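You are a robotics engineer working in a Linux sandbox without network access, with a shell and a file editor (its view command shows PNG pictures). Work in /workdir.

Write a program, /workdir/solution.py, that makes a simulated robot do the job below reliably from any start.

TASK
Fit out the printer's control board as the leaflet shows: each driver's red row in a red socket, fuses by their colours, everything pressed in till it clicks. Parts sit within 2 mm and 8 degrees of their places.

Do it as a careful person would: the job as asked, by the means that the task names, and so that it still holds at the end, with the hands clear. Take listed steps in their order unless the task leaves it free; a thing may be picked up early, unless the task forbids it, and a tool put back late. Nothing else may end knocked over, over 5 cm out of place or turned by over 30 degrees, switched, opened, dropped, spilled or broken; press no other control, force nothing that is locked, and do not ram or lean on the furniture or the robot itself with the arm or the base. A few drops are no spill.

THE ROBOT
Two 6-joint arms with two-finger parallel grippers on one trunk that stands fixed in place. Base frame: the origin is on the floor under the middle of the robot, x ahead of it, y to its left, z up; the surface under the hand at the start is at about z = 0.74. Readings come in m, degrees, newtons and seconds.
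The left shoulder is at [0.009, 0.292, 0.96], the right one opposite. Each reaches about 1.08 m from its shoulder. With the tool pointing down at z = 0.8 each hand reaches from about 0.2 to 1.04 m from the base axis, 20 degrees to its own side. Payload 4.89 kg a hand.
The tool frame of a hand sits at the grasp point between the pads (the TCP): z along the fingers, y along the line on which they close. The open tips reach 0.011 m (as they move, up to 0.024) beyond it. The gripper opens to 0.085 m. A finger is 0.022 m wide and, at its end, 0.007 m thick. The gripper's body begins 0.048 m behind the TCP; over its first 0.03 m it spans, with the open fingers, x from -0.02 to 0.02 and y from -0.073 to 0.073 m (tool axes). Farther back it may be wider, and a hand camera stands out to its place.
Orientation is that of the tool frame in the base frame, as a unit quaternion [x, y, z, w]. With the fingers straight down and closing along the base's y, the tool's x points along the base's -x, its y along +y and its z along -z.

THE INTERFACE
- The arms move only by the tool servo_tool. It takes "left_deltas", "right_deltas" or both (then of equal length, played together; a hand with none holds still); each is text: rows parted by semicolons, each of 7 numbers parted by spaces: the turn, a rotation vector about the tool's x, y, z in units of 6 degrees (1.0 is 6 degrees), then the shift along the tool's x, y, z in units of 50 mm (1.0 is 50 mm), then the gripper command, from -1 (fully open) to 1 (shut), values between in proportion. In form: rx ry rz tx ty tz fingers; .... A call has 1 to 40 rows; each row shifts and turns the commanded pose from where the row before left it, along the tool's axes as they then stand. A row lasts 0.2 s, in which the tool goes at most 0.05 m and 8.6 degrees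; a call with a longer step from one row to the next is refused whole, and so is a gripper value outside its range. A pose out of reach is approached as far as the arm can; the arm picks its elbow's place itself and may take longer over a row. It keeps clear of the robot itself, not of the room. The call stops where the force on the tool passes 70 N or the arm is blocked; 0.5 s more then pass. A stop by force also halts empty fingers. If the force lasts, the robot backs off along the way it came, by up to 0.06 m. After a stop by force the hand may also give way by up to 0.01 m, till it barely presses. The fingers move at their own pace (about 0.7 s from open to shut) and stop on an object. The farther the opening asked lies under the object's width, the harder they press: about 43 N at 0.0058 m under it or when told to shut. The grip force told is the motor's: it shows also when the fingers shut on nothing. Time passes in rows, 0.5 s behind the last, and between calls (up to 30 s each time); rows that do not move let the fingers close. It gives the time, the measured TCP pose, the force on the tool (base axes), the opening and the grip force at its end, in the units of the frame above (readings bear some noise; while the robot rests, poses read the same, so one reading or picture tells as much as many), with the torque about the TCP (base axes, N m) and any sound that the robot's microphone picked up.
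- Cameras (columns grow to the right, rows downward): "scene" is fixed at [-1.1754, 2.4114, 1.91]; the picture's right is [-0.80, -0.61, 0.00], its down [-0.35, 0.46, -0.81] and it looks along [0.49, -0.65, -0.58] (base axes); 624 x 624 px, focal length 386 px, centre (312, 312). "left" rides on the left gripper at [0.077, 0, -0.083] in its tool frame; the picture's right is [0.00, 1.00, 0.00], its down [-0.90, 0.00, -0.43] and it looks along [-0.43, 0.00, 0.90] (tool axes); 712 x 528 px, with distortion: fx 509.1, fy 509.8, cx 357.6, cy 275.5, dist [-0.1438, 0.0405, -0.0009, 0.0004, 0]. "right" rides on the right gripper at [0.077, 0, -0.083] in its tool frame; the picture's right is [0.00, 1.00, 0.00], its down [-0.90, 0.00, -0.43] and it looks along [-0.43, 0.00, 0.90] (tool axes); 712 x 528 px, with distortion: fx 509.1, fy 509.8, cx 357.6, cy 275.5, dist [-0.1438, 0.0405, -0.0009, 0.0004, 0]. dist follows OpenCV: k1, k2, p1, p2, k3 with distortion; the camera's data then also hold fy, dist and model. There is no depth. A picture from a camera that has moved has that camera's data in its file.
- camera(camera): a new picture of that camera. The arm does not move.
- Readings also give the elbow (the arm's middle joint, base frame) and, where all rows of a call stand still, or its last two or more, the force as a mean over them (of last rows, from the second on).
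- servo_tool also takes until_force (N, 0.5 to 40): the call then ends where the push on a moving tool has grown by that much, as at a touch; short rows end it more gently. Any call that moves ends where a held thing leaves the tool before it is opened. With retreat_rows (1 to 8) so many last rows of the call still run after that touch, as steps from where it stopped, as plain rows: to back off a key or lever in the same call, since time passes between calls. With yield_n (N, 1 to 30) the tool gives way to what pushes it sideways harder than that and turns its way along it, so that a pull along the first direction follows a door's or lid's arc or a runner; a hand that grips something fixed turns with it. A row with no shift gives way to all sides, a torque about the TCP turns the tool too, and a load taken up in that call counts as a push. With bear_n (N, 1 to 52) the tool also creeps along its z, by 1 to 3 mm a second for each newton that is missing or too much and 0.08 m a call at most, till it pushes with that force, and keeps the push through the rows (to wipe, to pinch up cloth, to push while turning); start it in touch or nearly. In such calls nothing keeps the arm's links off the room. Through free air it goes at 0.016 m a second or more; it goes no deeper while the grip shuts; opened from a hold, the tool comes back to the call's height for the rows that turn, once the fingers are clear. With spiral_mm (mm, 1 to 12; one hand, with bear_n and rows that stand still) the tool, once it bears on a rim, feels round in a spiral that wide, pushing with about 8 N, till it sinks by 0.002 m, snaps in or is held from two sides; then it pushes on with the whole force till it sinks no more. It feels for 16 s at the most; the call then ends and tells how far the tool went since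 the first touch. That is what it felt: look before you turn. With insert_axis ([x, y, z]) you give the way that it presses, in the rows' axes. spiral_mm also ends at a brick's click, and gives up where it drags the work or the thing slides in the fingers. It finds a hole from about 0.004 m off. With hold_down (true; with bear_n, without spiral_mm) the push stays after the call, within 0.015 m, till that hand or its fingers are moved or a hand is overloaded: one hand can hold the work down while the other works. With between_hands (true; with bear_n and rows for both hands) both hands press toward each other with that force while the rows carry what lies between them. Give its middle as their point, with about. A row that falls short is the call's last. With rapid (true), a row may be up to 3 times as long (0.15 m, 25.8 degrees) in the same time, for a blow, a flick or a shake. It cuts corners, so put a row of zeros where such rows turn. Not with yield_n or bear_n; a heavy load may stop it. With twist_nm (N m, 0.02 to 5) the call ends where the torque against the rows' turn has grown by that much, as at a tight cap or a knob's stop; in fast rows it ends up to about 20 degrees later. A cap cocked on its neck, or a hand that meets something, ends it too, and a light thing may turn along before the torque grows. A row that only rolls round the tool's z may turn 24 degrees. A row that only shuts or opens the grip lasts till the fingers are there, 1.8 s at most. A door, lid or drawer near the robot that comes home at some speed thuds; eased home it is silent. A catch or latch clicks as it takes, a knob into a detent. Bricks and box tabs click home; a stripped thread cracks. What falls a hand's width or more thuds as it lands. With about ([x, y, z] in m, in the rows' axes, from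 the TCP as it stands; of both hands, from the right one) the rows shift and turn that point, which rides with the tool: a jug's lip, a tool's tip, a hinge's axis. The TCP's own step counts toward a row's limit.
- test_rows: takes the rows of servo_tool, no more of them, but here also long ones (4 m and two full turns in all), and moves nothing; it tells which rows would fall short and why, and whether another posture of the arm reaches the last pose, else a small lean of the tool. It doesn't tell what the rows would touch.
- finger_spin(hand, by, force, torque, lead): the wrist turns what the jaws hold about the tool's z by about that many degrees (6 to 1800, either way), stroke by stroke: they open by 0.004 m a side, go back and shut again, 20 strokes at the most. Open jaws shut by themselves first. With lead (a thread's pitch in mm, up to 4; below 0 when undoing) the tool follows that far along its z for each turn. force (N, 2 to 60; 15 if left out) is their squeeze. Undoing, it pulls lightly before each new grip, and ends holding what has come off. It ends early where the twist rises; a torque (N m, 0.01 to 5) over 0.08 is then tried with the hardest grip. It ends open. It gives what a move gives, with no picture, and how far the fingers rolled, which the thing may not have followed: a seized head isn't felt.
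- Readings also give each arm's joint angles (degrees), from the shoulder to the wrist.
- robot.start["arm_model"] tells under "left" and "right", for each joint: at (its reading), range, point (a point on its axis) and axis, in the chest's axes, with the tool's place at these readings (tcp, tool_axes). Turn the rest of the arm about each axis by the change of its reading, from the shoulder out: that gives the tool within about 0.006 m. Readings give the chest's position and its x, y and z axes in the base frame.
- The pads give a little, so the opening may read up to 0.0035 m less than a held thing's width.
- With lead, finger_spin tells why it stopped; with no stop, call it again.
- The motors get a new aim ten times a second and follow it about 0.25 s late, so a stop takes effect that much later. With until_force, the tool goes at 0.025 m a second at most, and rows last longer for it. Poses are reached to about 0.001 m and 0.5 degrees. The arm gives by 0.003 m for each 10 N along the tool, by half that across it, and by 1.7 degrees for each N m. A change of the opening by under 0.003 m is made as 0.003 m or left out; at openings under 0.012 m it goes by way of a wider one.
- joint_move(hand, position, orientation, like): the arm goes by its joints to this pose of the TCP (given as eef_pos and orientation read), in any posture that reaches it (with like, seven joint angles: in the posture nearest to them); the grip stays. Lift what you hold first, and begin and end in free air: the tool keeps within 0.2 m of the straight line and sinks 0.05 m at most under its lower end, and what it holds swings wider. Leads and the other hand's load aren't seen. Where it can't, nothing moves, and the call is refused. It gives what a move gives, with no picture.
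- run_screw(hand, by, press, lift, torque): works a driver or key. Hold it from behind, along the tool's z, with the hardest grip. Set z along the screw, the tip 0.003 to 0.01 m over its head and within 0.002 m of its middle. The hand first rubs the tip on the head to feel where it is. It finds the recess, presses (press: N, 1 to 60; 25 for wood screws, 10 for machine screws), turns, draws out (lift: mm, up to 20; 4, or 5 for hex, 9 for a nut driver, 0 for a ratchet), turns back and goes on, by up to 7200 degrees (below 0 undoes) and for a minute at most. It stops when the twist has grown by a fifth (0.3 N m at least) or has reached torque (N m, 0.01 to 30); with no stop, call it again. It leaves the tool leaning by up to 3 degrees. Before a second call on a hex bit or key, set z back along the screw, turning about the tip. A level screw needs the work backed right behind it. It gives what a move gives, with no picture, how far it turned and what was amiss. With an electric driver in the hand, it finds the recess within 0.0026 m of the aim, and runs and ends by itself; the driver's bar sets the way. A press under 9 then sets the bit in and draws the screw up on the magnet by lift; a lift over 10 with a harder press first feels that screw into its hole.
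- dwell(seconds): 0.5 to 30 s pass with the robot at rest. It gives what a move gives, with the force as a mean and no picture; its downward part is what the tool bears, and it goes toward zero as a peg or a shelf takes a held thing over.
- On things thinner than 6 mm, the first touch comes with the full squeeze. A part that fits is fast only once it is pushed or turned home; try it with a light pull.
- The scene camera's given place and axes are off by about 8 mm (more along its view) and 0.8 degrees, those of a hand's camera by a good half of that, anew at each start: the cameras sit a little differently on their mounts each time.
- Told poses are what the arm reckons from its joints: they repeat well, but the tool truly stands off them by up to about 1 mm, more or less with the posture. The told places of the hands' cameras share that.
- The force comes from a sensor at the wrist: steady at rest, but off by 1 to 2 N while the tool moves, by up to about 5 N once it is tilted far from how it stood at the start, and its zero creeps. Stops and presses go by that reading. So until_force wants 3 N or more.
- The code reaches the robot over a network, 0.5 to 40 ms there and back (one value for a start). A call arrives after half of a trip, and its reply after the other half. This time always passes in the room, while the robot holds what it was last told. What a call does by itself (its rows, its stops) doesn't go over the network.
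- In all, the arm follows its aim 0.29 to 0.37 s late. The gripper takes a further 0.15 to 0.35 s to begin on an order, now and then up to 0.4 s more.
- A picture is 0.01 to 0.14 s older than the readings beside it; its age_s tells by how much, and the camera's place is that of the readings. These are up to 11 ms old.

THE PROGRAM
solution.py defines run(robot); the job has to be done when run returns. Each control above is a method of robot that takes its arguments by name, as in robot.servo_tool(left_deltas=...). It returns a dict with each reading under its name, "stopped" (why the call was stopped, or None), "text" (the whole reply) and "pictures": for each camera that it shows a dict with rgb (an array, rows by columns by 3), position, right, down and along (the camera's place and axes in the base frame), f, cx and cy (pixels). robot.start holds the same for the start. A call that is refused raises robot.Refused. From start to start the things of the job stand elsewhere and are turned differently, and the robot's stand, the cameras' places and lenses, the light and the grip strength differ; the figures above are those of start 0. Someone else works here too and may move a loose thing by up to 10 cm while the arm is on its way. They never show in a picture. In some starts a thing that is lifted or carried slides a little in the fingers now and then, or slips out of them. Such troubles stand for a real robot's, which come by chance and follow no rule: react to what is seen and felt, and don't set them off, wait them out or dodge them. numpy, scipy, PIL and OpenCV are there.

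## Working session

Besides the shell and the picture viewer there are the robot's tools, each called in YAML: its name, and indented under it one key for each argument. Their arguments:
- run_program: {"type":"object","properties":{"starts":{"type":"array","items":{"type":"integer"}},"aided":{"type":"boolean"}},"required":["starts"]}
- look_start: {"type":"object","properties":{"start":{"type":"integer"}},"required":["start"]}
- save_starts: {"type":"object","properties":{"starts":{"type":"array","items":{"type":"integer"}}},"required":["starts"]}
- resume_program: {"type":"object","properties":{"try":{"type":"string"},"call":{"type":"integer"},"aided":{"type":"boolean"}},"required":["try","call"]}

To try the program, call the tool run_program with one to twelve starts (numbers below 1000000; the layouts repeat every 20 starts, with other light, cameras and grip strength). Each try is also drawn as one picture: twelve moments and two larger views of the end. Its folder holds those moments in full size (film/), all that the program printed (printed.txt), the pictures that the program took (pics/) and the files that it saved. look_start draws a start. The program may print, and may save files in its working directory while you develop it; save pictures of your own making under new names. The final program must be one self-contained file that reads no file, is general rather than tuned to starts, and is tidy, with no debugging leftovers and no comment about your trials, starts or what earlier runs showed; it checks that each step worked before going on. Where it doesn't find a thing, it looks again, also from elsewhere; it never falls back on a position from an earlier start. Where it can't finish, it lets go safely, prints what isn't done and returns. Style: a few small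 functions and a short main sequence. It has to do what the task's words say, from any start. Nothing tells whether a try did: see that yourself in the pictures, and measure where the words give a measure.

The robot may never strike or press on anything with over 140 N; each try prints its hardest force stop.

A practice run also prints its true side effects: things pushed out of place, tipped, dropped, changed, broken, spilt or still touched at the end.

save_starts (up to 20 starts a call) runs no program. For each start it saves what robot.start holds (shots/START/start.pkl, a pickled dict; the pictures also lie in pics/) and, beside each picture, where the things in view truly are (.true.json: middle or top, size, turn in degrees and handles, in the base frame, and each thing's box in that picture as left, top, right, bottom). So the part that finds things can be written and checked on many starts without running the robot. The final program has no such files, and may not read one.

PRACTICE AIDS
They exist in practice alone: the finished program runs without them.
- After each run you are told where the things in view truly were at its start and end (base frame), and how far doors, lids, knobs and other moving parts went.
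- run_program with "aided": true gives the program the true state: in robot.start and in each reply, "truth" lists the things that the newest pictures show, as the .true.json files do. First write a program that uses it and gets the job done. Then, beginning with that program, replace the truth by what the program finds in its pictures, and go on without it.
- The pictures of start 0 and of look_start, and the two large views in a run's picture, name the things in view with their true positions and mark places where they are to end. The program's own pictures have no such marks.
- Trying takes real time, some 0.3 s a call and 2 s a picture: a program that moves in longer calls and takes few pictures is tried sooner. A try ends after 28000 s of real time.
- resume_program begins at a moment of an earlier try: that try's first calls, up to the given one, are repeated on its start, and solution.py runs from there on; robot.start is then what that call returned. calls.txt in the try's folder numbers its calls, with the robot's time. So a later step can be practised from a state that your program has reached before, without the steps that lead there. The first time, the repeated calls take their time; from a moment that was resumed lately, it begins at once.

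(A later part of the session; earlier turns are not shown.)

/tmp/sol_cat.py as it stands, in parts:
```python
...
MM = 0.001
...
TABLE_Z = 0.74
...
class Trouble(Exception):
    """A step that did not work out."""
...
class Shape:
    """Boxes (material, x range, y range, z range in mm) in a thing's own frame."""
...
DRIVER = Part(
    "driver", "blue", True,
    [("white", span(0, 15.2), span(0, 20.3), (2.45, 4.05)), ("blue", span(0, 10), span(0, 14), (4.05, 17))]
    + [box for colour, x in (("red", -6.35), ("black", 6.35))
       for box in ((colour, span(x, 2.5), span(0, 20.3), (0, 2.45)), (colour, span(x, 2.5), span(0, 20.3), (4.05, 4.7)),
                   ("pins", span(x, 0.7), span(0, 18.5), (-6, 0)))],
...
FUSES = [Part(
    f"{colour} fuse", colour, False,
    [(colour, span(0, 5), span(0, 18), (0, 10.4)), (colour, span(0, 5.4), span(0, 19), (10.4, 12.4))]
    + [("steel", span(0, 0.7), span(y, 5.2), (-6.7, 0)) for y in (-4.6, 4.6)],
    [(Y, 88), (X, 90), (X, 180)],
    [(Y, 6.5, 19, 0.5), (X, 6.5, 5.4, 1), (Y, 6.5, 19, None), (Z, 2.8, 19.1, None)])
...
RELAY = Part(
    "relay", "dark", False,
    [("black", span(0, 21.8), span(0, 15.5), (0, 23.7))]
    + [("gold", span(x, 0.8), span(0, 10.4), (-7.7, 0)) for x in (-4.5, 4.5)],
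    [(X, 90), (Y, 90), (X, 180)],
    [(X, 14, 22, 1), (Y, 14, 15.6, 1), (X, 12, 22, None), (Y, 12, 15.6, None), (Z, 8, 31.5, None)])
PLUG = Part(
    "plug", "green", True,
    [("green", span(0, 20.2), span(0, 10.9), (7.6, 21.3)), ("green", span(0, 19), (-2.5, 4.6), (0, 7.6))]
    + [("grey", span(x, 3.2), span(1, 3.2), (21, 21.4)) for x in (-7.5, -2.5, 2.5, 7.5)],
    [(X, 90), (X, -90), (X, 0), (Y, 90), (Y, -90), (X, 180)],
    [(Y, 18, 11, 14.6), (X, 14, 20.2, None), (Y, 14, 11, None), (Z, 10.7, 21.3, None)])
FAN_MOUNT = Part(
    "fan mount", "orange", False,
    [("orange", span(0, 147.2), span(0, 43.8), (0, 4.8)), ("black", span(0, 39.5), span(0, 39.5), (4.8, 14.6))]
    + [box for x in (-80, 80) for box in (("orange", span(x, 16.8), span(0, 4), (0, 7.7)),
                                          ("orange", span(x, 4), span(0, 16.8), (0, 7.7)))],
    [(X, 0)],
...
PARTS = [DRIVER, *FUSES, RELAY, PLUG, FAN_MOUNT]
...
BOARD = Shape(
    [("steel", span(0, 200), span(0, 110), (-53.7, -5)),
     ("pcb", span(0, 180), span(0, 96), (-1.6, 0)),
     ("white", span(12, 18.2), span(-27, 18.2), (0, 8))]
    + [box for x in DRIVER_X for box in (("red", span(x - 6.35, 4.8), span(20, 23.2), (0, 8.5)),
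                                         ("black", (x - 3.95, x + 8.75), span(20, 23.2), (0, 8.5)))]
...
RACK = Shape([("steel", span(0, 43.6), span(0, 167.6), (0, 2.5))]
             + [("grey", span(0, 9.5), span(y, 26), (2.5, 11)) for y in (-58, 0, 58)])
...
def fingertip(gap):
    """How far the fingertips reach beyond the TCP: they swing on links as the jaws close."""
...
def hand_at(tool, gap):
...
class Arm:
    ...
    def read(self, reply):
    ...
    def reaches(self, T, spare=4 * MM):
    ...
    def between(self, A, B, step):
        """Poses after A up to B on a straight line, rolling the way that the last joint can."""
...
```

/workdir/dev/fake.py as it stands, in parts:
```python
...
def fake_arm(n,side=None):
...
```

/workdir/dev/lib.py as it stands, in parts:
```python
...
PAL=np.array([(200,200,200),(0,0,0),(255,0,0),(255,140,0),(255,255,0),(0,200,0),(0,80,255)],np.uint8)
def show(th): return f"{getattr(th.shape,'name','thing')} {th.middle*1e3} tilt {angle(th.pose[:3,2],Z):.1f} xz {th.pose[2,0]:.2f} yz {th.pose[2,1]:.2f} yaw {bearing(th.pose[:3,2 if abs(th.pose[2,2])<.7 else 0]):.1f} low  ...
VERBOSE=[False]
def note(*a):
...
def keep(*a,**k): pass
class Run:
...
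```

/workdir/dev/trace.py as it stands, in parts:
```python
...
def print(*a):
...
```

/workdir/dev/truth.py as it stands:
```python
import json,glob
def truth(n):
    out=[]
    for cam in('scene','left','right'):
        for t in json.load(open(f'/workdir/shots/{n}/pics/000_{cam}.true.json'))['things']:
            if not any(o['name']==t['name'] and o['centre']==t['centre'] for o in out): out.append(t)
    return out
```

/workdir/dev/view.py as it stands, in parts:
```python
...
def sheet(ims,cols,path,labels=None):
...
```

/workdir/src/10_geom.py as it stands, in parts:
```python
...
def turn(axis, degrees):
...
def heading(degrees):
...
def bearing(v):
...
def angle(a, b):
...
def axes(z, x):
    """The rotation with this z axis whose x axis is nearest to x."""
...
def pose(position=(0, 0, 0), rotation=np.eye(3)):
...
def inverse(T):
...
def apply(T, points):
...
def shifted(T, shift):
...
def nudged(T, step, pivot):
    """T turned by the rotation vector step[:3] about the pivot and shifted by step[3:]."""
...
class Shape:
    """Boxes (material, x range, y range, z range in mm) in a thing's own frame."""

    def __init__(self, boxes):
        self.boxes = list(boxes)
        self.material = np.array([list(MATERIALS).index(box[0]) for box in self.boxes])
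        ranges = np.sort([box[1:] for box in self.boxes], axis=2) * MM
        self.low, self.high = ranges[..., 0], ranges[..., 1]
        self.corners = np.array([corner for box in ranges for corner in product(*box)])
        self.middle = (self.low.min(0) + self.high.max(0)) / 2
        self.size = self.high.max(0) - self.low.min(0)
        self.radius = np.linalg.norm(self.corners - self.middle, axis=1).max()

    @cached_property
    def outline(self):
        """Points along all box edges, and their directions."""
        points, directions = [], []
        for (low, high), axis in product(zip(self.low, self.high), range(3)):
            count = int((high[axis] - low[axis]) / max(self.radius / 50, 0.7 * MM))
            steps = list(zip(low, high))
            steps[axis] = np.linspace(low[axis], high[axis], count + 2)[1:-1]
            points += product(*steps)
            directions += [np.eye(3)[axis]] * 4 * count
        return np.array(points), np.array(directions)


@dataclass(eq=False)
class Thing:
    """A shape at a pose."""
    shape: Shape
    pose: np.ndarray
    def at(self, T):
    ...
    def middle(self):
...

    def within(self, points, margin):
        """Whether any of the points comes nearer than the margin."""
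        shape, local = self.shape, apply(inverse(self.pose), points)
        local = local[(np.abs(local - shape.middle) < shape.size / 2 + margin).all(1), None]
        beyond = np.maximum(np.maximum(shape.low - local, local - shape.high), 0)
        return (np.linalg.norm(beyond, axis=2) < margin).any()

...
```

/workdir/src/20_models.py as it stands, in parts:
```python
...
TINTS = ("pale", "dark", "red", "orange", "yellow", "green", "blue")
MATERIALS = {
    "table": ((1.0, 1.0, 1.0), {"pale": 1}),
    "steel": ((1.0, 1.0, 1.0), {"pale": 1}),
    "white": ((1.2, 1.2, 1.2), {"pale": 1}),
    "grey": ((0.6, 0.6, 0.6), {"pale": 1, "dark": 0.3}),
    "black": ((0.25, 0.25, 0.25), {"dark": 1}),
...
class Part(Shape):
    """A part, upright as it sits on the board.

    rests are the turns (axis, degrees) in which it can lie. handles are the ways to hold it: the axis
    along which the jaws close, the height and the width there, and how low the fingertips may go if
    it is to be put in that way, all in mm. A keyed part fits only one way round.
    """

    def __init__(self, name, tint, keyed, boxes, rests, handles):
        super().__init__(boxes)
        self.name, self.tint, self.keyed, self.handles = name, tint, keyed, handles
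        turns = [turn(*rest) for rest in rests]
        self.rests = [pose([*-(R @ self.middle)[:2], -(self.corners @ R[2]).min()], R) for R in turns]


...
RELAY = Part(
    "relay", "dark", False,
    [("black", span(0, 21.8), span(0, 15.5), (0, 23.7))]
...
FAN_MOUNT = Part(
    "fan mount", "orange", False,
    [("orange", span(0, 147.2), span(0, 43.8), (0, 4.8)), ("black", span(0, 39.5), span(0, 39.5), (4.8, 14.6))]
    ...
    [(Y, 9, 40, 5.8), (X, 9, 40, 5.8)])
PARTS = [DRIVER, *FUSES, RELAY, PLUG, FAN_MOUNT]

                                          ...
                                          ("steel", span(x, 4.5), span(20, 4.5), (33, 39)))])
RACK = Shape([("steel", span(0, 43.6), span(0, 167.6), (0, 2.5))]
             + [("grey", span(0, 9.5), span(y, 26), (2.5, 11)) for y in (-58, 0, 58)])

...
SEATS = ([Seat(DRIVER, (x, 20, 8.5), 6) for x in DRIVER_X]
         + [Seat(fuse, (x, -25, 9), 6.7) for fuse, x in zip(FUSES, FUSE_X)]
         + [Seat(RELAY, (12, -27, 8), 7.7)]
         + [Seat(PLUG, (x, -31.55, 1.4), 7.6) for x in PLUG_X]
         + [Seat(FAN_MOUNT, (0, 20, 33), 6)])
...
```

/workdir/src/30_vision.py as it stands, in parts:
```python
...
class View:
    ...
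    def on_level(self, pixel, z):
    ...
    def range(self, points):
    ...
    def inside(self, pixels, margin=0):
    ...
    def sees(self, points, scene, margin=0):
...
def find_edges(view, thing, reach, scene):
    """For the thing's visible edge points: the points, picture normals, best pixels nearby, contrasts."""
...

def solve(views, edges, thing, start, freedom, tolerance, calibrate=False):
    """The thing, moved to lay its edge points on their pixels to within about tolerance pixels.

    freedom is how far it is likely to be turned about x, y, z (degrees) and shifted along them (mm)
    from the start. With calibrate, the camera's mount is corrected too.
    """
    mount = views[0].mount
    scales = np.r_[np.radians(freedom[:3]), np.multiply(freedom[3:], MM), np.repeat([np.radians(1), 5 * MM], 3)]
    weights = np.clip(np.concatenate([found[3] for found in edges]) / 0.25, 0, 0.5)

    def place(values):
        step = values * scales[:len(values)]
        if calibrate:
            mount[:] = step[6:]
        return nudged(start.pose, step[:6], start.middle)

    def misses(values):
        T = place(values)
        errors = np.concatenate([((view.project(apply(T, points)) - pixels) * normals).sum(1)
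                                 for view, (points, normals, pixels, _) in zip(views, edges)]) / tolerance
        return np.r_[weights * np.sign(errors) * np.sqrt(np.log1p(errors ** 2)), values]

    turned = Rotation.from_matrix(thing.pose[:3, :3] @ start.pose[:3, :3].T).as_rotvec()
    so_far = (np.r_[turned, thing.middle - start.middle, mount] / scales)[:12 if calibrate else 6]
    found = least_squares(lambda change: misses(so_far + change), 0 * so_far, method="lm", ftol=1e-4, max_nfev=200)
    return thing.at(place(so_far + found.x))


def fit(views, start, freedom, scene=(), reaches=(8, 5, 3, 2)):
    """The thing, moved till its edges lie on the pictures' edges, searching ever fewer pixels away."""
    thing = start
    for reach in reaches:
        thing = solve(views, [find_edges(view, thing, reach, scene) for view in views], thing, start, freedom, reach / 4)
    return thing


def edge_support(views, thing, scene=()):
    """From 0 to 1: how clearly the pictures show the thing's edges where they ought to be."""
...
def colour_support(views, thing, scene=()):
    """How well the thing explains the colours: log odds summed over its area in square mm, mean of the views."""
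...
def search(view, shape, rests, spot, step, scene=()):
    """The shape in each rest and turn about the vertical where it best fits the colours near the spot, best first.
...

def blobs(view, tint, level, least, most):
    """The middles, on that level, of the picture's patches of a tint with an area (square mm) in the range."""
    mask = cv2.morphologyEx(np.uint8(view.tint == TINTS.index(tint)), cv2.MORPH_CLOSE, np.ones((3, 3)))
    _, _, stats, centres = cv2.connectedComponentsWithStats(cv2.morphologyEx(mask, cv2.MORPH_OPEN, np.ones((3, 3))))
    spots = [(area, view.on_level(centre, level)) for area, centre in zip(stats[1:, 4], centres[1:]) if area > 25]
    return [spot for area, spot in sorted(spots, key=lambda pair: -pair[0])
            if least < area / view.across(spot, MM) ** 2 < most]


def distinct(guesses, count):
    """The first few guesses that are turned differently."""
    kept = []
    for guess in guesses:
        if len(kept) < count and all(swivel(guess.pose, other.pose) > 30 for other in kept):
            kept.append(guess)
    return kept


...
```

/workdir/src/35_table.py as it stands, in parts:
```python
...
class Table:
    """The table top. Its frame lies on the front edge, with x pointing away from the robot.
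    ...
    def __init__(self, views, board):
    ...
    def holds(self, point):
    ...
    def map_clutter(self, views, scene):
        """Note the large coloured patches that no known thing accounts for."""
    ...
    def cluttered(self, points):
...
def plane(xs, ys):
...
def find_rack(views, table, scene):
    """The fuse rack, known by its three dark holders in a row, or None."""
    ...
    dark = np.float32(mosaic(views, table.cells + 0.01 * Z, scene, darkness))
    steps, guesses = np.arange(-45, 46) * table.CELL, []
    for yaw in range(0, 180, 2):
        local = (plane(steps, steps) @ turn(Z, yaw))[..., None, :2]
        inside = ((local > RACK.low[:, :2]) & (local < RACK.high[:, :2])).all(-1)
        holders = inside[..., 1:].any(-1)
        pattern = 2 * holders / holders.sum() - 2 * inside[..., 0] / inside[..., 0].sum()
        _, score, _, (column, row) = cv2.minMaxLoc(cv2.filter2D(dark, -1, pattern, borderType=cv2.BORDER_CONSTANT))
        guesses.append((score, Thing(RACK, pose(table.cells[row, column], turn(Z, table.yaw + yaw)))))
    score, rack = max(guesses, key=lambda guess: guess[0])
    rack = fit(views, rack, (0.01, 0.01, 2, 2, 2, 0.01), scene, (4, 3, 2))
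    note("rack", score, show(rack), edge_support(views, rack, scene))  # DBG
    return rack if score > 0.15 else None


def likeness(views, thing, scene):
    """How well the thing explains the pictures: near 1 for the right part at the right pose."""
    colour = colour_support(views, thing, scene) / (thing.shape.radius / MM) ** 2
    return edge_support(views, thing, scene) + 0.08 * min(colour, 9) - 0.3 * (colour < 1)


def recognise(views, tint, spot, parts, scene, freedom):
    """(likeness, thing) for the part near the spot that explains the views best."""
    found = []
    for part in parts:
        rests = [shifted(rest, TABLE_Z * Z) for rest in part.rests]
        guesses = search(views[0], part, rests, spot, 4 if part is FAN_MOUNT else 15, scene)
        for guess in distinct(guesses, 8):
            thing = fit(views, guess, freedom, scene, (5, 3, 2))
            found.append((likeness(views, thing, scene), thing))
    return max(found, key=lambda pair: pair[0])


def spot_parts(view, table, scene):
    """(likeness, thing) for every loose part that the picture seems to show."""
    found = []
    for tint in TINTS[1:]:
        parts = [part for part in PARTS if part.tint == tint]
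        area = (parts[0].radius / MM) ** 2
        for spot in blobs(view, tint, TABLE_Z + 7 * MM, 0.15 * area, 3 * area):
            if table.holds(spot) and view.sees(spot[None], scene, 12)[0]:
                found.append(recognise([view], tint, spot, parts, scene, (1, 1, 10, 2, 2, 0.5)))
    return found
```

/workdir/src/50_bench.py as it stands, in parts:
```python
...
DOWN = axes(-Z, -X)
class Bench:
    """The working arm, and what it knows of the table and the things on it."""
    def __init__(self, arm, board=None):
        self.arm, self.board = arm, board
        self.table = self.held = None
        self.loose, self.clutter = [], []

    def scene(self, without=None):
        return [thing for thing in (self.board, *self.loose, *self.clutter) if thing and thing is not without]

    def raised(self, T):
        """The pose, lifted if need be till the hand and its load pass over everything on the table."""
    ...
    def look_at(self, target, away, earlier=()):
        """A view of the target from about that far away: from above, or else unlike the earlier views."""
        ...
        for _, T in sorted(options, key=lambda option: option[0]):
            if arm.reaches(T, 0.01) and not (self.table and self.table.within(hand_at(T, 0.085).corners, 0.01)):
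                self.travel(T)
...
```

View /workdir/v/s.png

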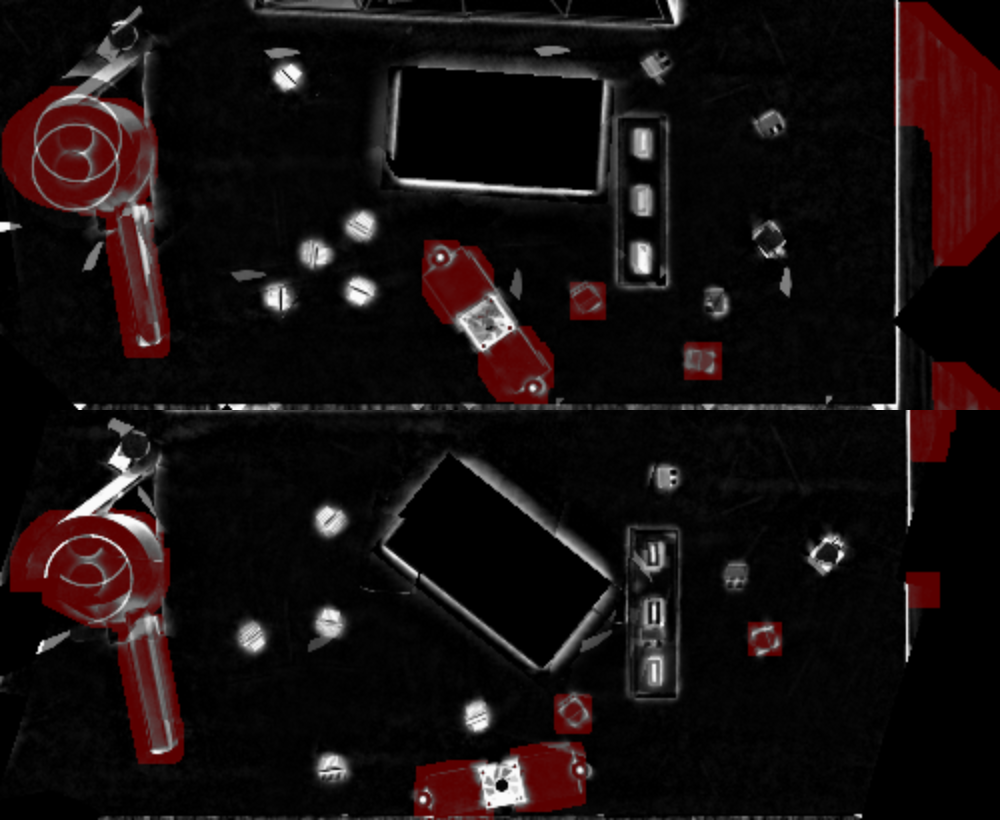

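```bash
cd /workdir; python3 - <<'E'
s=open('src/10_geom.py').read()
s=s[:s.index("    def within(self")]+'''    @cached_property
    def points(self):
        return np.r_[self.corners, apply(self.pose, self.shape.outline[0])]

    def clearance(self, points, most):
        """The distance to the nearest of the points, or most if that is less."""
        shape, local = self.shape, apply(inverse(self.pose), points)
        local = local[(np.abs(local - shape.middle) < shape.size / 2 + most).all(1), None]
        return np.linalg.norm(np.maximum(np.maximum(shape.low - local, local - shape.high), 0), axis=2).min(initial=most)

    def room(self, others, most):
        """The distance to the nearest of the other things, or most if that is less."""
        near = [other for other in others if self.clearance(other.middle[None], other.shape.radius + most) < other.shape.radius + most]
        return min((a.clearance(b.points, most) for other in near for a, b in ((self, other), (other, self))), default=most)


'''
s=s.replace('''        self.radius = np.linalg.norm(self.corners - self.middle, axis=1).max()
''','''        self.radius = np.linalg.norm(self.corners - self.middle, axis=1).max()
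        self.area = self.size.prod() / self.size.min() / MM ** 2
''')
open('src/10_geom.py','w').write(s)

s=open('src/30_vision.py').read()
s=s.replace('''    freedom is how far it is likely to be turned about x, y, z (degrees) and shifted along them (mm)
    from the start. With calibrate, the camera's mount is corrected too.
''','''    freedom is how far it is likely to be turned about the frame's x, y, z (degrees) and shifted along
    them (mm) from the start. With calibrate, the camera's mount is corrected too.
''').replace("def solve(views, edges, thing, start, freedom, tolerance, calibrate=False):","def solve(views, edges, thing, start, freedom, tolerance, frame=np.eye(3), calibrate=False):")
s=s.replace("return nudged(start.pose, step[:6], start.middle)","return nudged(start.pose, np.r_[frame @ step[:3], frame @ step[3:6]], start.middle)")
s=s.replace("np.r_[turned, thing.middle - start.middle, mount]","np.r_[turned @ frame, (thing.middle - start.middle) @ frame, mount]")
s=s.replace("def fit(views, start, freedom, scene=(), reaches=(8, 5, 3, 2)):","def fit(views, start, freedom, scene=(), reaches=(8, 5, 3, 2), frame=np.eye(3)):")
s=s.replace('''        thing = solve(views, [find_edges(view, thing, reach, scene) for view in views], thing, start, freedom, reach / 4)
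''','''        edges = [find_edges(view, thing, reach, scene) for view in views]
        thing = solve(views, edges, thing, start, freedom, reach / 4, frame)
''')
open('src/30_vision.py','w').write(s)

s=open('src/35_table.py').read()
s=s.replace('''        pattern = 2 * holders / holders.sum() - 2 * inside[..., 0] / inside[..., 0].sum()
''','''        between = (np.abs(local[..., 0, :]) < RACK.high[1:, :2].max(0)).all(-1) & ~holders
        pattern = holders / holders.sum() - between / between.sum()
''').replace('''    score, rack = max(guesses, key=lambda guess: guess[0])
    rack = fit(views, rack, (0.01, 0.01, 2, 2, 2, 0.01), scene, (4, 3, 2))
    note("rack", score, show(rack), edge_support(views, rack, scene))  # DBG
    return rack if score > 0.15 else None
''','''    rack = fit(views, max(guesses, key=lambda guess: guess[0])[1], (0.01, 0.01, 2, 2, 2, 0.01), scene, (4, 3, 2))
    note("rack", max(g[0] for g in guesses), show(rack), edge_support(views, rack, scene))  # DBG
    return rack if edge_support(views, rack, scene) > 0.25 else None
''')
s=s[:s.index("def likeness")]+'''def likeness(views, thing, scene):
    """How well the thing explains the pictures: 1 or more for the right part at the right pose."""
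    return edge_support(views, thing, scene) + 0.15 * min(colour_support(views, thing, scene) / thing.shape.area, 4.5)


def recognise(views, tint, spot, scene, freedom):
    """(likeness, thing) for the part of that tint near the spot that explains the views best."""
    found = [(0, None)]
    for part in (part for part in PARTS if part.tint == tint):
        rests = [shifted(rest, TABLE_Z * Z) for rest in part.rests]
        for guess in distinct(search(views[0], part, rests, spot, 4 if part is FAN_MOUNT else 15, scene), 8):
            if colour_support(views[:1], guess, scene) > 0.5 * part.area:
                thing = fit(views, guess, freedom, scene, (5, 3, 2))
                found.append((likeness(views, thing, scene), thing))
    return max(found, key=lambda pair: pair[0])


def spots(view, part, level=TABLE_Z):
    """Where the picture has a patch that might be the part."""
    return blobs(view, part.tint, level + 7 * MM, 0.1 * part.area, 2 * part.area)


def find_parts(views, table, scene):
    """All loose parts that the pictures show."""
    found = []
    for part, view in product((FAN_MOUNT, PLUG, DRIVER, FUSES[0], FUSES[2], RELAY), views):
        for spot in spots(view, part):
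            known = [thing for score, thing in found if score > 1]
            if table.holds(spot) and view.sees(spot[None], scene, 12)[0] and all(
                    thing.clearance(spot[None], 1) > 4 * MM for thing in known):
                found.append(recognise([view], part.tint, spot, scene, (1, 1, 10, 2, 2, 0.5)))
    things = []
    for score, thing in sorted(found, key=lambda pair: -pair[0]):
        if score > 0.75 and all(other.clearance(thing.middle[None], 1) > 4 * MM for other in things):
            things.append(thing)
            note("part", score, show(thing))  # DBG
    return things


'''
open('src/35_table.py','w').write(s)

s=open('src/50_bench.py').read()
s=s.replace('''        self.table = self.held = None
        self.loose, self.clutter = [], []
''','''        self.table = self.rack = self.held = None
        self.loose = []
''').replace("(self.board, *self.loose, *self.clutter)","(self.board, self.rack, *self.loose)")
s=s.replace("not (self.table and self.table.within(hand_at(T, 0.085).corners, 0.01))","(not self.table or self.table.clearance(hand_at(T, 0.085).corners) > 0.01)")
s+='''def survey(bench, aside=0.0):
    """Map the table, and find the rack and the loose parts."""
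    places = [(0.1, 0.27), (0.1, 0), (0.1, -0.27), (0.31, -0.27), (0.31, 0), (0.31, 0.27)]
    views = [bench.look_at(apply(bench.table.pose, np.array([depth, side + aside, 0])), 0.33) for depth, side in places]
    bench.table, bench.rack = Table(views, bench.board), None
    bench.loose = find_parts(views, bench.table, [bench.board])
    bench.rack = find_rack(views, bench.table, bench.scene())
    bench.table.map_clutter(views, bench.scene())
    keep("scene", *bench.scene(), table=vars(bench.table))  # DBG


def find_table(bench):
    """Look along the robot's side of the board for the table's front edge."""
    centre = np.r_[bench.board.middle[:2], TABLE_Z]
    ahead, left = heading(bearing(centre)), heading(bearing(centre) + 90)
    views = [bench.look_at(centre - 0.2 * ahead + side * left, 0.36) for side in (0.15, -0.15)]
    bench.table = Table(views, bench.board)


'''
open('src/50_bench.py','w').write(s)
E
cat > src/60_plan.py <<'E'
# ---------------------------------------------------------------- planning

@dataclass
class Carry:
    """One way to carry a part: the tool's pose in the part's frame, the width held, and where the part goes."""
    cost: float
    grip: np.ndarray = None
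    width: float = 0.0
    goal: Thing = None

    @property
    def opening(self):
        return max(self.width + 7 * MM, 13 * MM)


def grips(thing, goal, seating):
    """The carries, cheapest first, whose fingertips keep off what the part rests on now and at the goal."""
    part, ups, found = thing.shape, [thing.pose[2, :3], goal.pose[2, :3]], []
    for rank, (closing, height, width, lowest) in enumerate(part.handles):
        if (seating and lowest is None) or np.abs(ups @ closing).max() > 0.45:
            continue
        floors = [(up, (part.corners @ up).min() + 1.2 * MM) for up in ups]
        floors += [] if lowest is None else [(Z, lowest * MM)]
        tips = np.array(list(product((-11, 11), (-width / 2 - 11, width / 2 + 11), (0,)))) * MM
        for degrees in range(-180, 180, 3):
            along = turn(closing, degrees) @ np.roll(closing, 1)
            tilts = np.array([angle(along, -up) for up in ups])
            if tilts[0] > 78 or tilts[1] > (24 if seating else 78):
                continue
            frame, centre = axes(along, np.cross(closing, along)), height * MM * Z
            tip = centre + 7 * MM * along
            for up, level in floors * 4:
                away = up - closing * (closing @ up)
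                tip = tip + away / (away @ up) * max(level - ((tip + tips @ frame.T) @ up).min(), 0)
            x, _, z = (centre - tip) @ frame / MM
            on_pad = min(11 - abs(x), -z, 5)
            cost = (tilts[0] / 45) ** 2 + (tilts[1] / (14 if seating else 45)) ** 2 + 0.5 * rank + 0.4 * (5 - on_pad)
            grip = pose(tip - fingertip(width * MM) * along, frame)
            if on_pad > 0.3:
                found += [Carry(cost, grip @ pose(rotation=turn(Z, roll)), width * MM, goal) for roll in (0, 180)]
    return sorted(found, key=lambda carry: carry.cost)


def hindrance(bench, tool, gap, scene):
    """A cost for having the hand there: infinite if it cannot be, 0 with plenty of room."""
    arm, hand = bench.arm, hand_at(tool, gap)
    if not (arm.reaches(tool) and arm.reaches(bench.raised(tool), 0)):
        return np.inf
    if min(bench.table.clearance(hand.points), hand.room(scene, MM)) < 0.7 * MM:
        return np.inf
    tight = 1 - hand.at(shifted(tool, 4 * MM * Z)).room(scene, 5 * MM) / (5 * MM)
    return 6 * tight ** 2 + 6 * bench.table.cluttered(hand.points) + 2 * (not arm.reaches(tool, 15 * MM))


def best_carry(bench, thing, goal, scene, seating=False, limit=np.inf):
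    """The cheapest carry of the thing to the goal that costs less than the limit."""
    best = Carry(limit)
    for carry in grips(thing, goal, seating):
        if carry.cost >= best.cost:
            break
        for end in (thing, goal):
            if carry.cost < best.cost:
                tool = end.pose @ carry.grip
                carry.cost += hindrance(bench, tool, carry.opening, scene)
            if carry.cost < best.cost and any(hand_at(shifted(tool, up * MM * Z), carry.opening).room([end], MM) < 0.7 * MM
                                              for up in (0, 5, 10)):
                carry.cost = np.inf
        best = min(best, carry, key=lambda carry: carry.cost)
    return best if best.goal else Carry(np.inf)


def find_station(bench, scene):
    """A pose on the table near its edge, with free room around, where the hand can come in nearly level."""
    table, options = bench.table, []
    level = pose((-0.016, 0, 0.02), turn(Y, -78) @ DOWN)
    for side, yaw in product(np.arange(table.ends[0] + 0.07, table.ends[1] - 0.07, 0.015), (0, -15, 15, -30, 30)):
        station = table.pose @ pose((0.065 - abs(yaw) * 0.6 * MM, side, 0), turn(Z, yaw))
        room = min(thing.clearance(station[None, :3, 3], 0.07) for thing in scene)
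        if room > 0.03 and bench.arm.reaches(station @ level, 0.01):
            options.append((40 * (0.07 - room) + abs(yaw) / 30 + 2 * abs(side), station))
    options.sort(key=lambda option: option[0])
    for _, station in options:
        if hindrance(bench, station @ level, 0.03, scene) == 0:
            return station
    raise Trouble("there is no free place near the table's edge")


def seated(board, seat):
    """The seat's part in each way that it may sit on the board."""
    return [Thing(seat.part, board.pose @ pose(np.array(seat.place) * MM, turn(Z, yaw)))
            for yaw in ((0,) if seat.part.keyed else (0, 180))]


def plan(bench, thing, seat, regrasp=5):
    """The next carry on the cheapest way to the seat, by way of up to two stops, and whether it is the last."""
    scene = bench.scene(thing)

    def onward(start, ends, limit=np.inf):
        best = Carry(limit)
        for rest_of_way, end in sorted(ends, key=lambda pair: pair[0]):
            carry = best_carry(bench, start, end, scene, rest_of_way == 0, best.cost - rest_of_way)
            carry.cost += rest_of_way
            best = min(best, carry, key=lambda carry: carry.cost)
        return best if best.goal else Carry(np.inf)

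    ends = seats = [(0, goal) for goal in seated(bench.board, seat)]
    best = onward(thing, seats)
    if best.cost > 2 * regrasp and thing.shape is not FAN_MOUNT:
        station = find_station(bench, scene)
        stops = [thing.at(station @ pose(rotation=turn(Z, yaw)) @ rest)
                 for rest in thing.shape.rests for yaw in range(0, 360, 90)]
        for _ in range(2):
            ends = [(onward(stop, ends, best.cost - regrasp).cost + regrasp, stop) for stop in stops]
            ends = [(cost, stop) for cost, stop in ends if cost < best.cost]
            best = min(best, onward(thing, ends, best.cost), key=lambda carry: carry.cost)
    if not best.goal:
        raise Trouble(f"there is no way to take hold of the {thing.shape.name}")
    return best, any(best.goal is goal for _, goal in seats)


E
cat > /tmp/a.py <<'E'
exec(open('dev/lib.py').read()); exec(open('dev/fake.py').read()); VERBOSE[0]=True
out={}
for name in('010_start0','010_start5'):
    R=Run(name); views=[R.view(n) for n in R.ns[-6:]]; board=R.things('board')[0]; board.shape=BOARD
    b=Bench(fake_arm(R.start),board); t=time.time()
    b.table=Table(views,board); b.loose=find_parts(views,b.table,[board]); print(time.time()-t)
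    b.rack=find_rack(views,b.table,b.scene()); b.table.map_clutter(views,b.scene()); print(time.time()-t)
    out[R.start]=(board.pose,b.rack.pose,[(t.shape.name,t.pose) for t in b.loose],vars(b.table))
pickle.dump(out,open('/tmp/scenes.pkl','wb'))
E
python3 /tmp/a.py
```

```text
part 1.416 plug [ 640.252 -378.785  745.733] tilt 88.1 xz 0.00 yz 1.00 yaw -97.5 low 0.2
part 1.288 relay [ 758.922 -449.5    747.76 ] tilt 89.7 xz -0.00 yz 1.00 yaw 34.5 low -0.1
part 1.265 plug [ 703.403 -264.014  745.56 ] tilt 91.8 xz 0.00 yz 1.00 yaw 31.1 low -0.2
part 1.209 yellow fuse [ 876.175 -450.555  742.711] tilt 88.5 xz -1.00 yz 0.00 yaw 28.7 low 0.1
part 1.147 driver [712.225 -37.091 747.203] tilt 101.7 xz 0.98 yz 0.00 yaw 155.1 low -0.1
part 1.138 driver [706.474  43.209 747.256] tilt 101.9 xz 0.98 yz 0.00 yaw 88.0 low -0.0
part 1.12 red fuse [ 940.096 -335.344  742.658] tilt 88.1 xz -1.00 yz -0.00 yaw 124.1 low 0.1
part 1.109 fan mount [ 680.507 -163.744  748.807] tilt 0.4 xz -0.01 yz 0.00 yaw 34.3 low 1.0
part 1.083 driver [928.423  32.874 747.223] tilt 101.6 xz 0.98 yz 0.01 yaw -47.4 low -0.1
part 1.071 driver [777.331 -39.241 747.315] tilt 102.2 xz 0.98 yz 0.01 yaw -31.8 low -0.1
part 1.034 driver [750.171   6.935 747.43 ] tilt 101.6 xz 0.98 yz 0.01 yaw -97.9 low 0.1
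part 1.015 blue fuse [ 698.81  -392.202  742.831] tilt 87.8 xz -1.00 yz 0.00 yaw -89.4 low 0.2
part 0.803 red fuse [787.222 189.899 742.636] tilt 88.0 xz -1.00 yz -0.00 yaw -78.3 low 0.0
16.926530122756958
rack 0.317 thing [ 802.355 -320.232  745.501] tilt 0.0 xz 0.00 yz 0.00 yaw 89.8 low 0.0 0.5
20.193095207214355
part 1.352 plug [631.507 362.883 745.73 ] tilt 91.2 xz 0.00 yz 1.00 yaw 82.2 low 0.0
part 1.295 yellow fuse [842.597 345.017 742.704] tilt 87.7 xz -1.00 yz 0.00 yaw 45.3 low 0.1
part 1.275 plug [817.068 278.379 745.705] tilt 89.4 xz 0.00 yz 1.00 yaw 154.7 low 0.2
part 1.271 relay [925.015 293.35  748.03 ] tilt 89.7 xz 0.00 yz 1.00 yaw -178.1 low 0.2
part 1.268 driver [596.598 671.123 747.311] tilt 102.1 xz 0.98 yz 0.00 yaw 88.5 low -0.0
part 1.148 driver [421.21  494.621 747.245] tilt 101.7 xz 0.98 yz 0.01 yaw 52.3 low -0.1
part 1.124 driver [522.187 598.758 747.286] tilt 101.7 xz 0.98 yz -0.01 yaw 34.7 low -0.1
part 1.124 blue fuse [742.845 359.636 742.552] tilt 87.8 xz -1.00 yz -0.01 yaw 51.2 low -0.1
part 1.102 driver [558.524 427.618 747.416] tilt 101.8 xz 0.98 yz 0.01 yaw -112.2 low 0.0
part 1.1 red fuse [862.377 462.811 742.781] tilt 88.1 xz -1.00 yz 0.00 yaw 137.7 low 0.2
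part 1.042 driver [457.78  642.417 747.157] tilt 101.9 xz 0.98 yz -0.01 yaw -98.8 low -0.2
18.927624702453613
rack 0.235 thing [432.825 855.953 745.5  ] tilt 0.0 xz -0.00 yz -0.00 yaw 101.6 low -0.0 0.14
22.07484793663025Traceback (most recent call last):
  File "/tmp/a.py", line 8, in <module>
    out[R.start]=(board.pose,b.rack.pose,[(t.shape.name,t.pose) for t in b.loose],vars(b.table))
                             ^^^^^^^^^^^
AttributeError: 'NoneType' object has no attribute 'pose'
```

```bash
cd /workdir; python3 - <<'E'
s=open('src/35_table.py').read()
old=s[s.index("    steps, guesses = np.arange(-45, 46)"):s.index("    note(\"rack\"")]
new='''    steps, guesses = np.arange(-45, 46) * table.CELL, []
    for yaw in range(0, 180, 3):
        across, along, _ = np.moveaxis(plane(steps, steps) @ turn(Z, yaw) / MM, -1, 0)
        stripes = [(np.abs(across) < 5) * np.select([np.abs(along - y) < 13, np.abs(along - y) < 26], [1.0, -1.0])
                   for y in RACK_Y]
        scores = sum(np.sqrt(np.maximum(cv2.filter2D(dark, -1, stripe, borderType=cv2.BORDER_CONSTANT), 0))
                     for stripe in stripes)
        _, score, _, (column, row) = cv2.minMaxLoc(scores)
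        guesses.append((score, Thing(RACK, pose(table.cells[row, column], turn(Z, table.yaw + yaw)))))
    racks = [fit(views, guess, (0.01, 0.01, 2, 2, 2, 0.01), scene, (4, 3, 2))
             for guess in distinct([guess for _, guess in sorted(guesses, key=lambda guess: -guess[0])], 3)]
    rack = max(racks, key=lambda rack: edge_support(views, rack, scene))
'''
s=s.replace(old,new).replace('note("rack", max(g[0] for g in guesses), show(rack), edge_support(views, rack, scene))','note("rack", show(rack), np.array([edge_support(views, r, scene) for r in racks]), np.sort([g[0] for g in guesses])[::-4][:5])')
open('src/35_table.py','w').write(s)
s=open('src/20_models.py').read()
s=s.replace('''RACK = Shape([''','''RACK_Y = (-58, 0, 58)
RACK = Shape([''').replace("for y in (-58, 0, 58)])","for y in RACK_Y])")
open('src/20_models.py','w').write(s)
E
cat > /tmp/b.py <<'E'
exec(open('dev/lib.py').read()); VERBOSE[0]=True
for name in('010_start0','010_start5'):
    R=Run(name); views=[R.view(n) for n in R.ns[-6:]]; board=R.things('board')[0]; board.shape=BOARD
    table=Table(views,board); t=time.time(); find_rack(views,table,[board]); print(time.time()-t)
for v in views:
    print(v.n,[ (s.round(3),table.holds(s),v.sees(s[None],[board],12)[0]) for s in blobs(v,'orange',.747,700,1e6)])
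v=views[1]
sheet([np.clip(v.rgb*160,0,255).astype(np.uint8),PAL[v.tint]],2,'v/s.png')
E
python3 /tmp/b.py
```

```text
rack thing [ 802.355 -320.232  745.501] tilt 0.0 xz 0.00 yz 0.00 yaw 89.8 low 0.0 [0.5   0.158 0.116] [13.401 12.878 11.891 11.18  10.345]
3.218552589416504
rack thing [757.575 374.07  745.502] tilt 0.0 xz 0.00 yz 0.00 yaw 135.7 low -0.0 [0.133 0.519 0.124] [11.028 10.047  9.546  9.341  8.771]
2.858940839767456
20 [(array([0.24 , 0.541, 0.747]), np.False_, np.True_), (array([0.395, 0.774, 0.747]), np.True_, np.True_), (array([0.509, 0.857, 0.747]), np.True_, np.True_)]
23 [(array([0.444, 0.336, 0.747]), np.False_, np.True_)]
26 [(array([0.601, 0.132, 0.747]), np.False_, np.True_), (array([0.569, 0.332, 0.747]), np.True_, np.True_), (array([0.949, 0.192, 0.747]), np.True_, np.True_)]
29 [(array([1.132, 0.351, 0.747]), np.False_, np.True_)]
32 [(array([0.888, 0.639, 0.747]), np.False_, np.True_), (array([0.848, 0.678, 0.747]), np.False_, np.True_)]
35 [(array([0.419, 0.803, 0.747]), np.True_, np.True_), (array([0.768, 0.781, 0.747]), np.False_, np.True_)]
```

View /workdir/v/s.png

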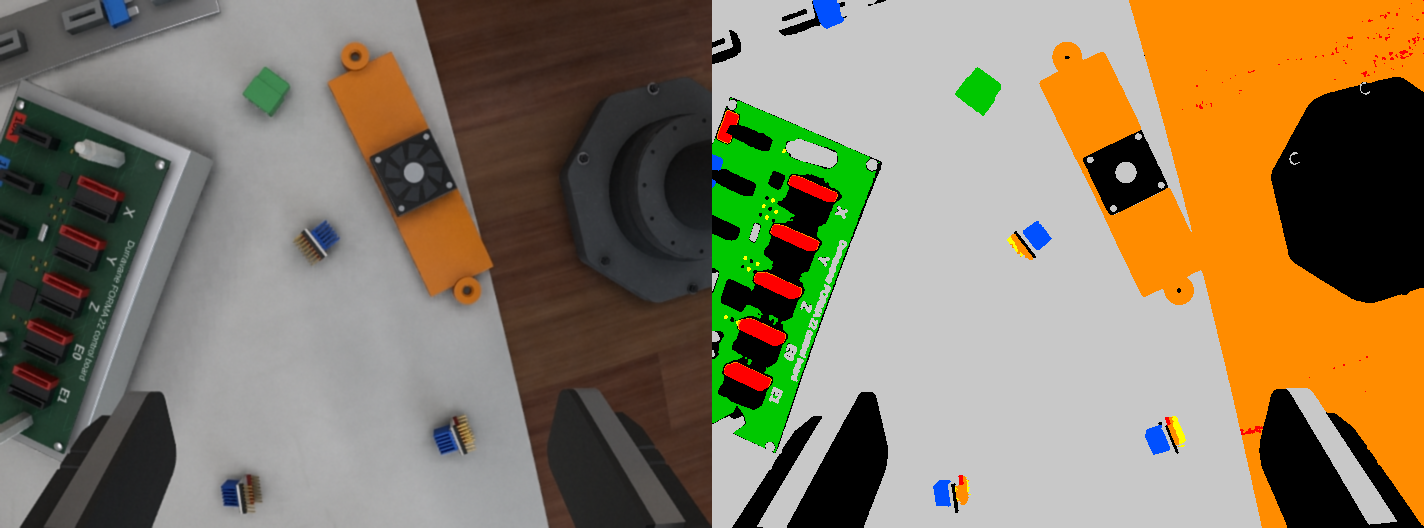

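```bash
cd /workdir; python3 - <<'E'
s=open('src/20_models.py').read()
s=s.replace('''    def __init__(self, name, tint, keyed, boxes, rests, handles):
        super().__init__(boxes)
        self.name, self.tint, self.keyed, self.handles = name, tint, keyed, handles
''','''    def __init__(self, name, colour, keyed, boxes, rests, handles):
        super().__init__(boxes)
        self.name, self.keyed, self.handles = name, keyed, handles
        self.tint = next(iter(MATERIALS[colour][1]))
        self.patch = max(np.sort(np.ptp(box[1:], axis=1))[1:].prod() for box in boxes if box[0] == colour)
''').replace('"relay", "dark"','"relay", "black"').replace('"fan mount", "orange"','"fan mount", "black"')
s=s.replace("    rests are the turns (axis","    It is first spotted as a patch of its colour. rests are the turns (axis")
s=s.replace("PARTS = [DRIVER, *FUSES, RELAY, PLUG, FAN_MOUNT]","PARTS = [FAN_MOUNT, PLUG, DRIVER, *FUSES, RELAY]")
open('src/20_models.py','w').write(s)
s=open('src/35_table.py').read()
s=s.replace("key=lambda guess: -guess[0])], 3)]","key=lambda guess: -guess[0])], 4)]")
s=s[:s.index("def recognise")]+'''def recognise(views, part, spot, scene, freedom):
    """(likeness, thing) for the part's pose near the spot that explains the views best."""
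    found, rests = [(0, None)], [shifted(rest, TABLE_Z * Z) for rest in part.rests]
    for guess in distinct(search(views[0], part, rests, spot, 4 if part is FAN_MOUNT else 15, scene), 8):
        if colour_support(views[:1], guess, scene) > 0.5 * part.area:
            thing = fit(views, guess, freedom, scene, (5, 3, 2))
            found.append((likeness(views, thing, scene), thing))
    return max(found, key=lambda pair: pair[0])


def find_parts(views, table, scene):
    """All loose parts that the pictures show."""
    found = []
    for part, view in product(PARTS, views):
        for spot in spots(view, part, TABLE_Z + 7 * MM):
            known = [thing for score, thing in found if score > 1]
            if table.holds(spot) and view.sees(spot[None], scene, 12)[0] and all(
                    thing.clearance(spot[None], 1) > 4 * MM for thing in known):
                found.append(recognise([view], part, spot, scene, (1, 1, 10, 2, 2, 0.5)))
    things = []
    for score, thing in sorted(found, key=lambda pair: -pair[0]):
        if score > 0.75 and all(other.clearance(thing.middle[None], 1) > 4 * MM for other in things):
            things.append(thing)
            note("part", score, show(thing))  # DBG
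    return things


'''
open('src/35_table.py','w').write(s)
s=open('src/30_vision.py').read()
old=s[s.index("def blobs"):s.index("def distinct")]
new='''def spots(view, part, level):
    """The middles, on that level, of the picture's patches that have the part's tint and about its size."""
    mask = cv2.morphologyEx(np.uint8(view.tint == TINTS.index(part.tint)), cv2.MORPH_CLOSE, np.ones((3, 3)))
    _, _, stats, centres = cv2.connectedComponentsWithStats(cv2.morphologyEx(mask, cv2.MORPH_OPEN, np.ones((3, 3))))
    found = [(area, view.on_level(centre, level)) for area, centre in zip(stats[1:, 4], centres[1:])]
    return [spot for area, spot in found if 0.22 < area / view.across(spot, MM) ** 2 / part.patch < 3.5]


'''
open('src/30_vision.py','w').write(s.replace(old,new))
E
python3 /tmp/a.py | cut -c1-60
cat > dev/plantest.py <<'E'
exec(open('dev/lib.py').read()); exec(open('dev/fake.py').read())
def load(n,S):
    bp,rp,loose,tv=S; by={p.name:p for p in PARTS}
    b=Bench(fake_arm(n),Thing(BOARD,bp)); b.rack=Thing(RACK,rp); b.loose=[Thing(by[k],T) for k,T in loose]
    b.table=Table.__new__(Table); vars(b.table).update(tv); return b
def simulate(b,verbose=True):
    res=[]
    for seat in SEATS:
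        c=[t for t in b.loose if t.shape is seat.part]
        if not c: continue
        th=c[0]; line=f"{seat.part.name:11} {th.middle[:2].round(2)}"; t=time.time()
        for k in range(5):
            try: carry,last=plan(b,th,seat)
            except Trouble as e: line+=f" FAIL {e}"; b.loose.remove(th); res.append(None); break
            A,B=th.pose@carry.grip,carry.goal.pose@carry.grip
            line+=f" | c{carry.cost:.1f} w{carry.width*1e3:.0f} {angle(A[:3,2],-Z):.0f}>{angle(B[:3,2],-Z):.0f}"
            b.loose.remove(th)
            if last:
                local=apply(inverse(b.board.pose)@carry.goal.pose,np.stack([seat.part.low,seat.part.high],1))/MM
                b.board=Thing(Shape(b.board.shape.boxes+[(box[0],*r.T) for box,r in zip(seat.part.boxes,local)]),b.board.pose); res.append(k+1); break
            th=carry.goal; b.loose.append(th); line+=f" @{th.middle[1]:.2f}"
        if verbose or not res[-1]: print(line,f"{time.time()-t:.1f}s")
    return res
if __name__=='__main__':
    for n,S in pickle.load(open('/tmp/scenes.pkl','rb')).items(): print(n); simulate(load(n,S))
E
python3 dev/plantest.py
```

```text
part 1.416 plug [ 640.252 -378.785  745.733] tilt 88.1 xz 0.
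part 1.288 relay [ 758.922 -449.5    747.76 ] tilt 89.7 xz -
part 1.265 plug [ 703.403 -264.014  745.56 ] tilt 91.8 xz 0.
part 1.209 yellow fuse [ 876.175 -450.555  742.711] tilt 88.
part 1.147 driver [712.225 -37.091 747.203] tilt 101.7 xz 0.
part 1.138 driver [706.474  43.209 747.256] tilt 101.9 xz 0.
part 1.12 red fuse [ 940.096 -335.344  742.658] tilt 88.1 xz
part 1.104 fan mount [ 680.5   -163.751  748.798] tilt 0.3 x
part 1.083 driver [928.423  32.874 747.223] tilt 101.6 xz 0.
part 1.071 driver [777.331 -39.241 747.315] tilt 102.2 xz 0.
part 1.034 driver [750.171   6.935 747.43 ] tilt 101.6 xz 0.
part 1.015 blue fuse [ 698.81  -392.202  742.831] tilt 87.8 
part 0.803 red fuse [787.222 189.899 742.636] tilt 88.0 xz -
14.616157531738281
rack thing [ 802.355 -320.232  745.501] tilt 0.0 xz 0.00 yz 
20.015341997146606
part 1.352 plug [631.507 362.883 745.73 ] tilt 91.2 xz 0.00 
part 1.295 yellow fuse [842.597 345.017 742.704] tilt 87.7 x
part 1.275 plug [817.068 278.379 745.705] tilt 89.4 xz 0.00 
part 1.271 relay [925.015 293.35  748.03 ] tilt 89.7 xz 0.00
part 1.268 driver [596.598 671.123 747.311] tilt 102.1 xz 0.
part 1.155 fan mount [528.909 362.8   748.26 ] tilt 1.4 xz 0
part 1.148 driver [421.21  494.621 747.245] tilt 101.7 xz 0.
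part 1.124 driver [522.187 598.758 747.286] tilt 101.7 xz 0.
part 1.124 blue fuse [742.845 359.636 742.552] tilt 87.8 xz 
part 1.102 driver [558.524 427.618 747.416] tilt 101.8 xz 0.
part 1.1 red fuse [862.377 462.811 742.781] tilt 88.1 xz -1.
part 1.042 driver [457.78  642.417 747.157] tilt 101.9 xz 0.
17.02261519432068
rack thing [757.536 374.05  745.502] tilt 0.0 xz 0.00 yz 0.0
21.242029666900635
0
driver      [ 0.71 -0.04] | c17.1 w20 0>0 @-0.06 | c11.1 w20 78>24 @-0.06 | c0.3 w14 0>0 7.2s
driver      [0.71 0.04] | c17.1 w20 0>0 @-0.06 | c11.1 w20 78>24 @-0.06 | c0.3 w14 0>0 7.4s
driver      [0.93 0.03] FAIL there is no way to take hold of the driver 4.0s
driver      [ 0.78 -0.04] | c17.1 w20 1>0 @-0.06 | c11.1 w20 78>24 @-0.06 | c0.3 w14 0>0 7.3s
driver      [0.75 0.01] | c17.1 w20 1>0 @-0.06 | c11.1 w20 78>24 @-0.06 | c0.3 w14 0>0 7.4s
red fuse    [ 0.94 -0.34] | c11.7 w19 2>2 @-0.06 | c5.2 w19 76>12 0.9s
blue fuse   [ 0.7  -0.39] | c11.7 w19 2>2 @-0.06 | c5.2 w19 76>12 0.9s
yellow fuse [ 0.88 -0.45] | c11.7 w19 1>2 @-0.06 | c5.2 w19 76>12 1.0s
relay       [ 0.76 -0.45] | c8.7 w22 0>0 @-0.06 | c3.7 w22 78>12 1.1s
plug        [ 0.64 -0.38] | c9.1 w20 64>24 @-0.06 | c0.6 w11 0>0 3.4s
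plug        [ 0.7  -0.26] | c10.0 w20 41>51 @-0.06 | c0.6 w11 0>0 3.4s
fan mount   [ 0.68 -0.16] | c0.7 w40 0>0 0.1s
5
driver      [0.6  0.67] | c17.1 w20 0>0 @0.23 | c11.1 w20 78>24 @0.23 | c0.3 w14 0>0 7.3s
driver      [0.42 0.49] | c17.1 w20 1>0 @0.23 | c11.1 w20 78>24 @0.23 | c0.3 w14 0>0 7.7s
driver      [0.52 0.6 ] | c17.1 w20 0>0 @0.23 | c11.1 w20 78>24 @0.23 | c0.3 w14 0>0 7.5s
driver      [0.56 0.43] | c17.1 w20 1>0 @0.23 | c11.1 w20 78>24 @0.23 | c0.3 w14 0>0 7.4s
driver      [0.46 0.64] | c17.1 w20 0>0 @0.23 | c11.1 w20 78>24 @0.23 | c0.3 w14 0>0 7.0s
red fuse    [0.86 0.46] | c11.7 w19 2>2 @0.23 | c5.2 w19 76>12 1.0s
blue fuse   [0.74 0.36] FAIL there is no way to take hold of the blue fuse 1.7s
yellow fuse [0.84 0.35] | c11.7 w19 2>2 @0.23 | c5.2 w19 76>12 1.1s
relay       [0.93 0.29] | c8.7 w22 0>0 @0.23 | c3.7 w22 78>12 1.3s
plug        [0.63 0.36] | c15.1 w20 1>0 @0.23 | c9.2 w20 63>27 @0.23 | c0.6 w11 0>0 6.7s
plug        [0.82 0.28] | c9.4 w20 56>33 @0.23 | c0.6 w11 0>0 2.3s
fan mount   [0.53 0.36] | c0.7 w40 1>0 0.0s
```

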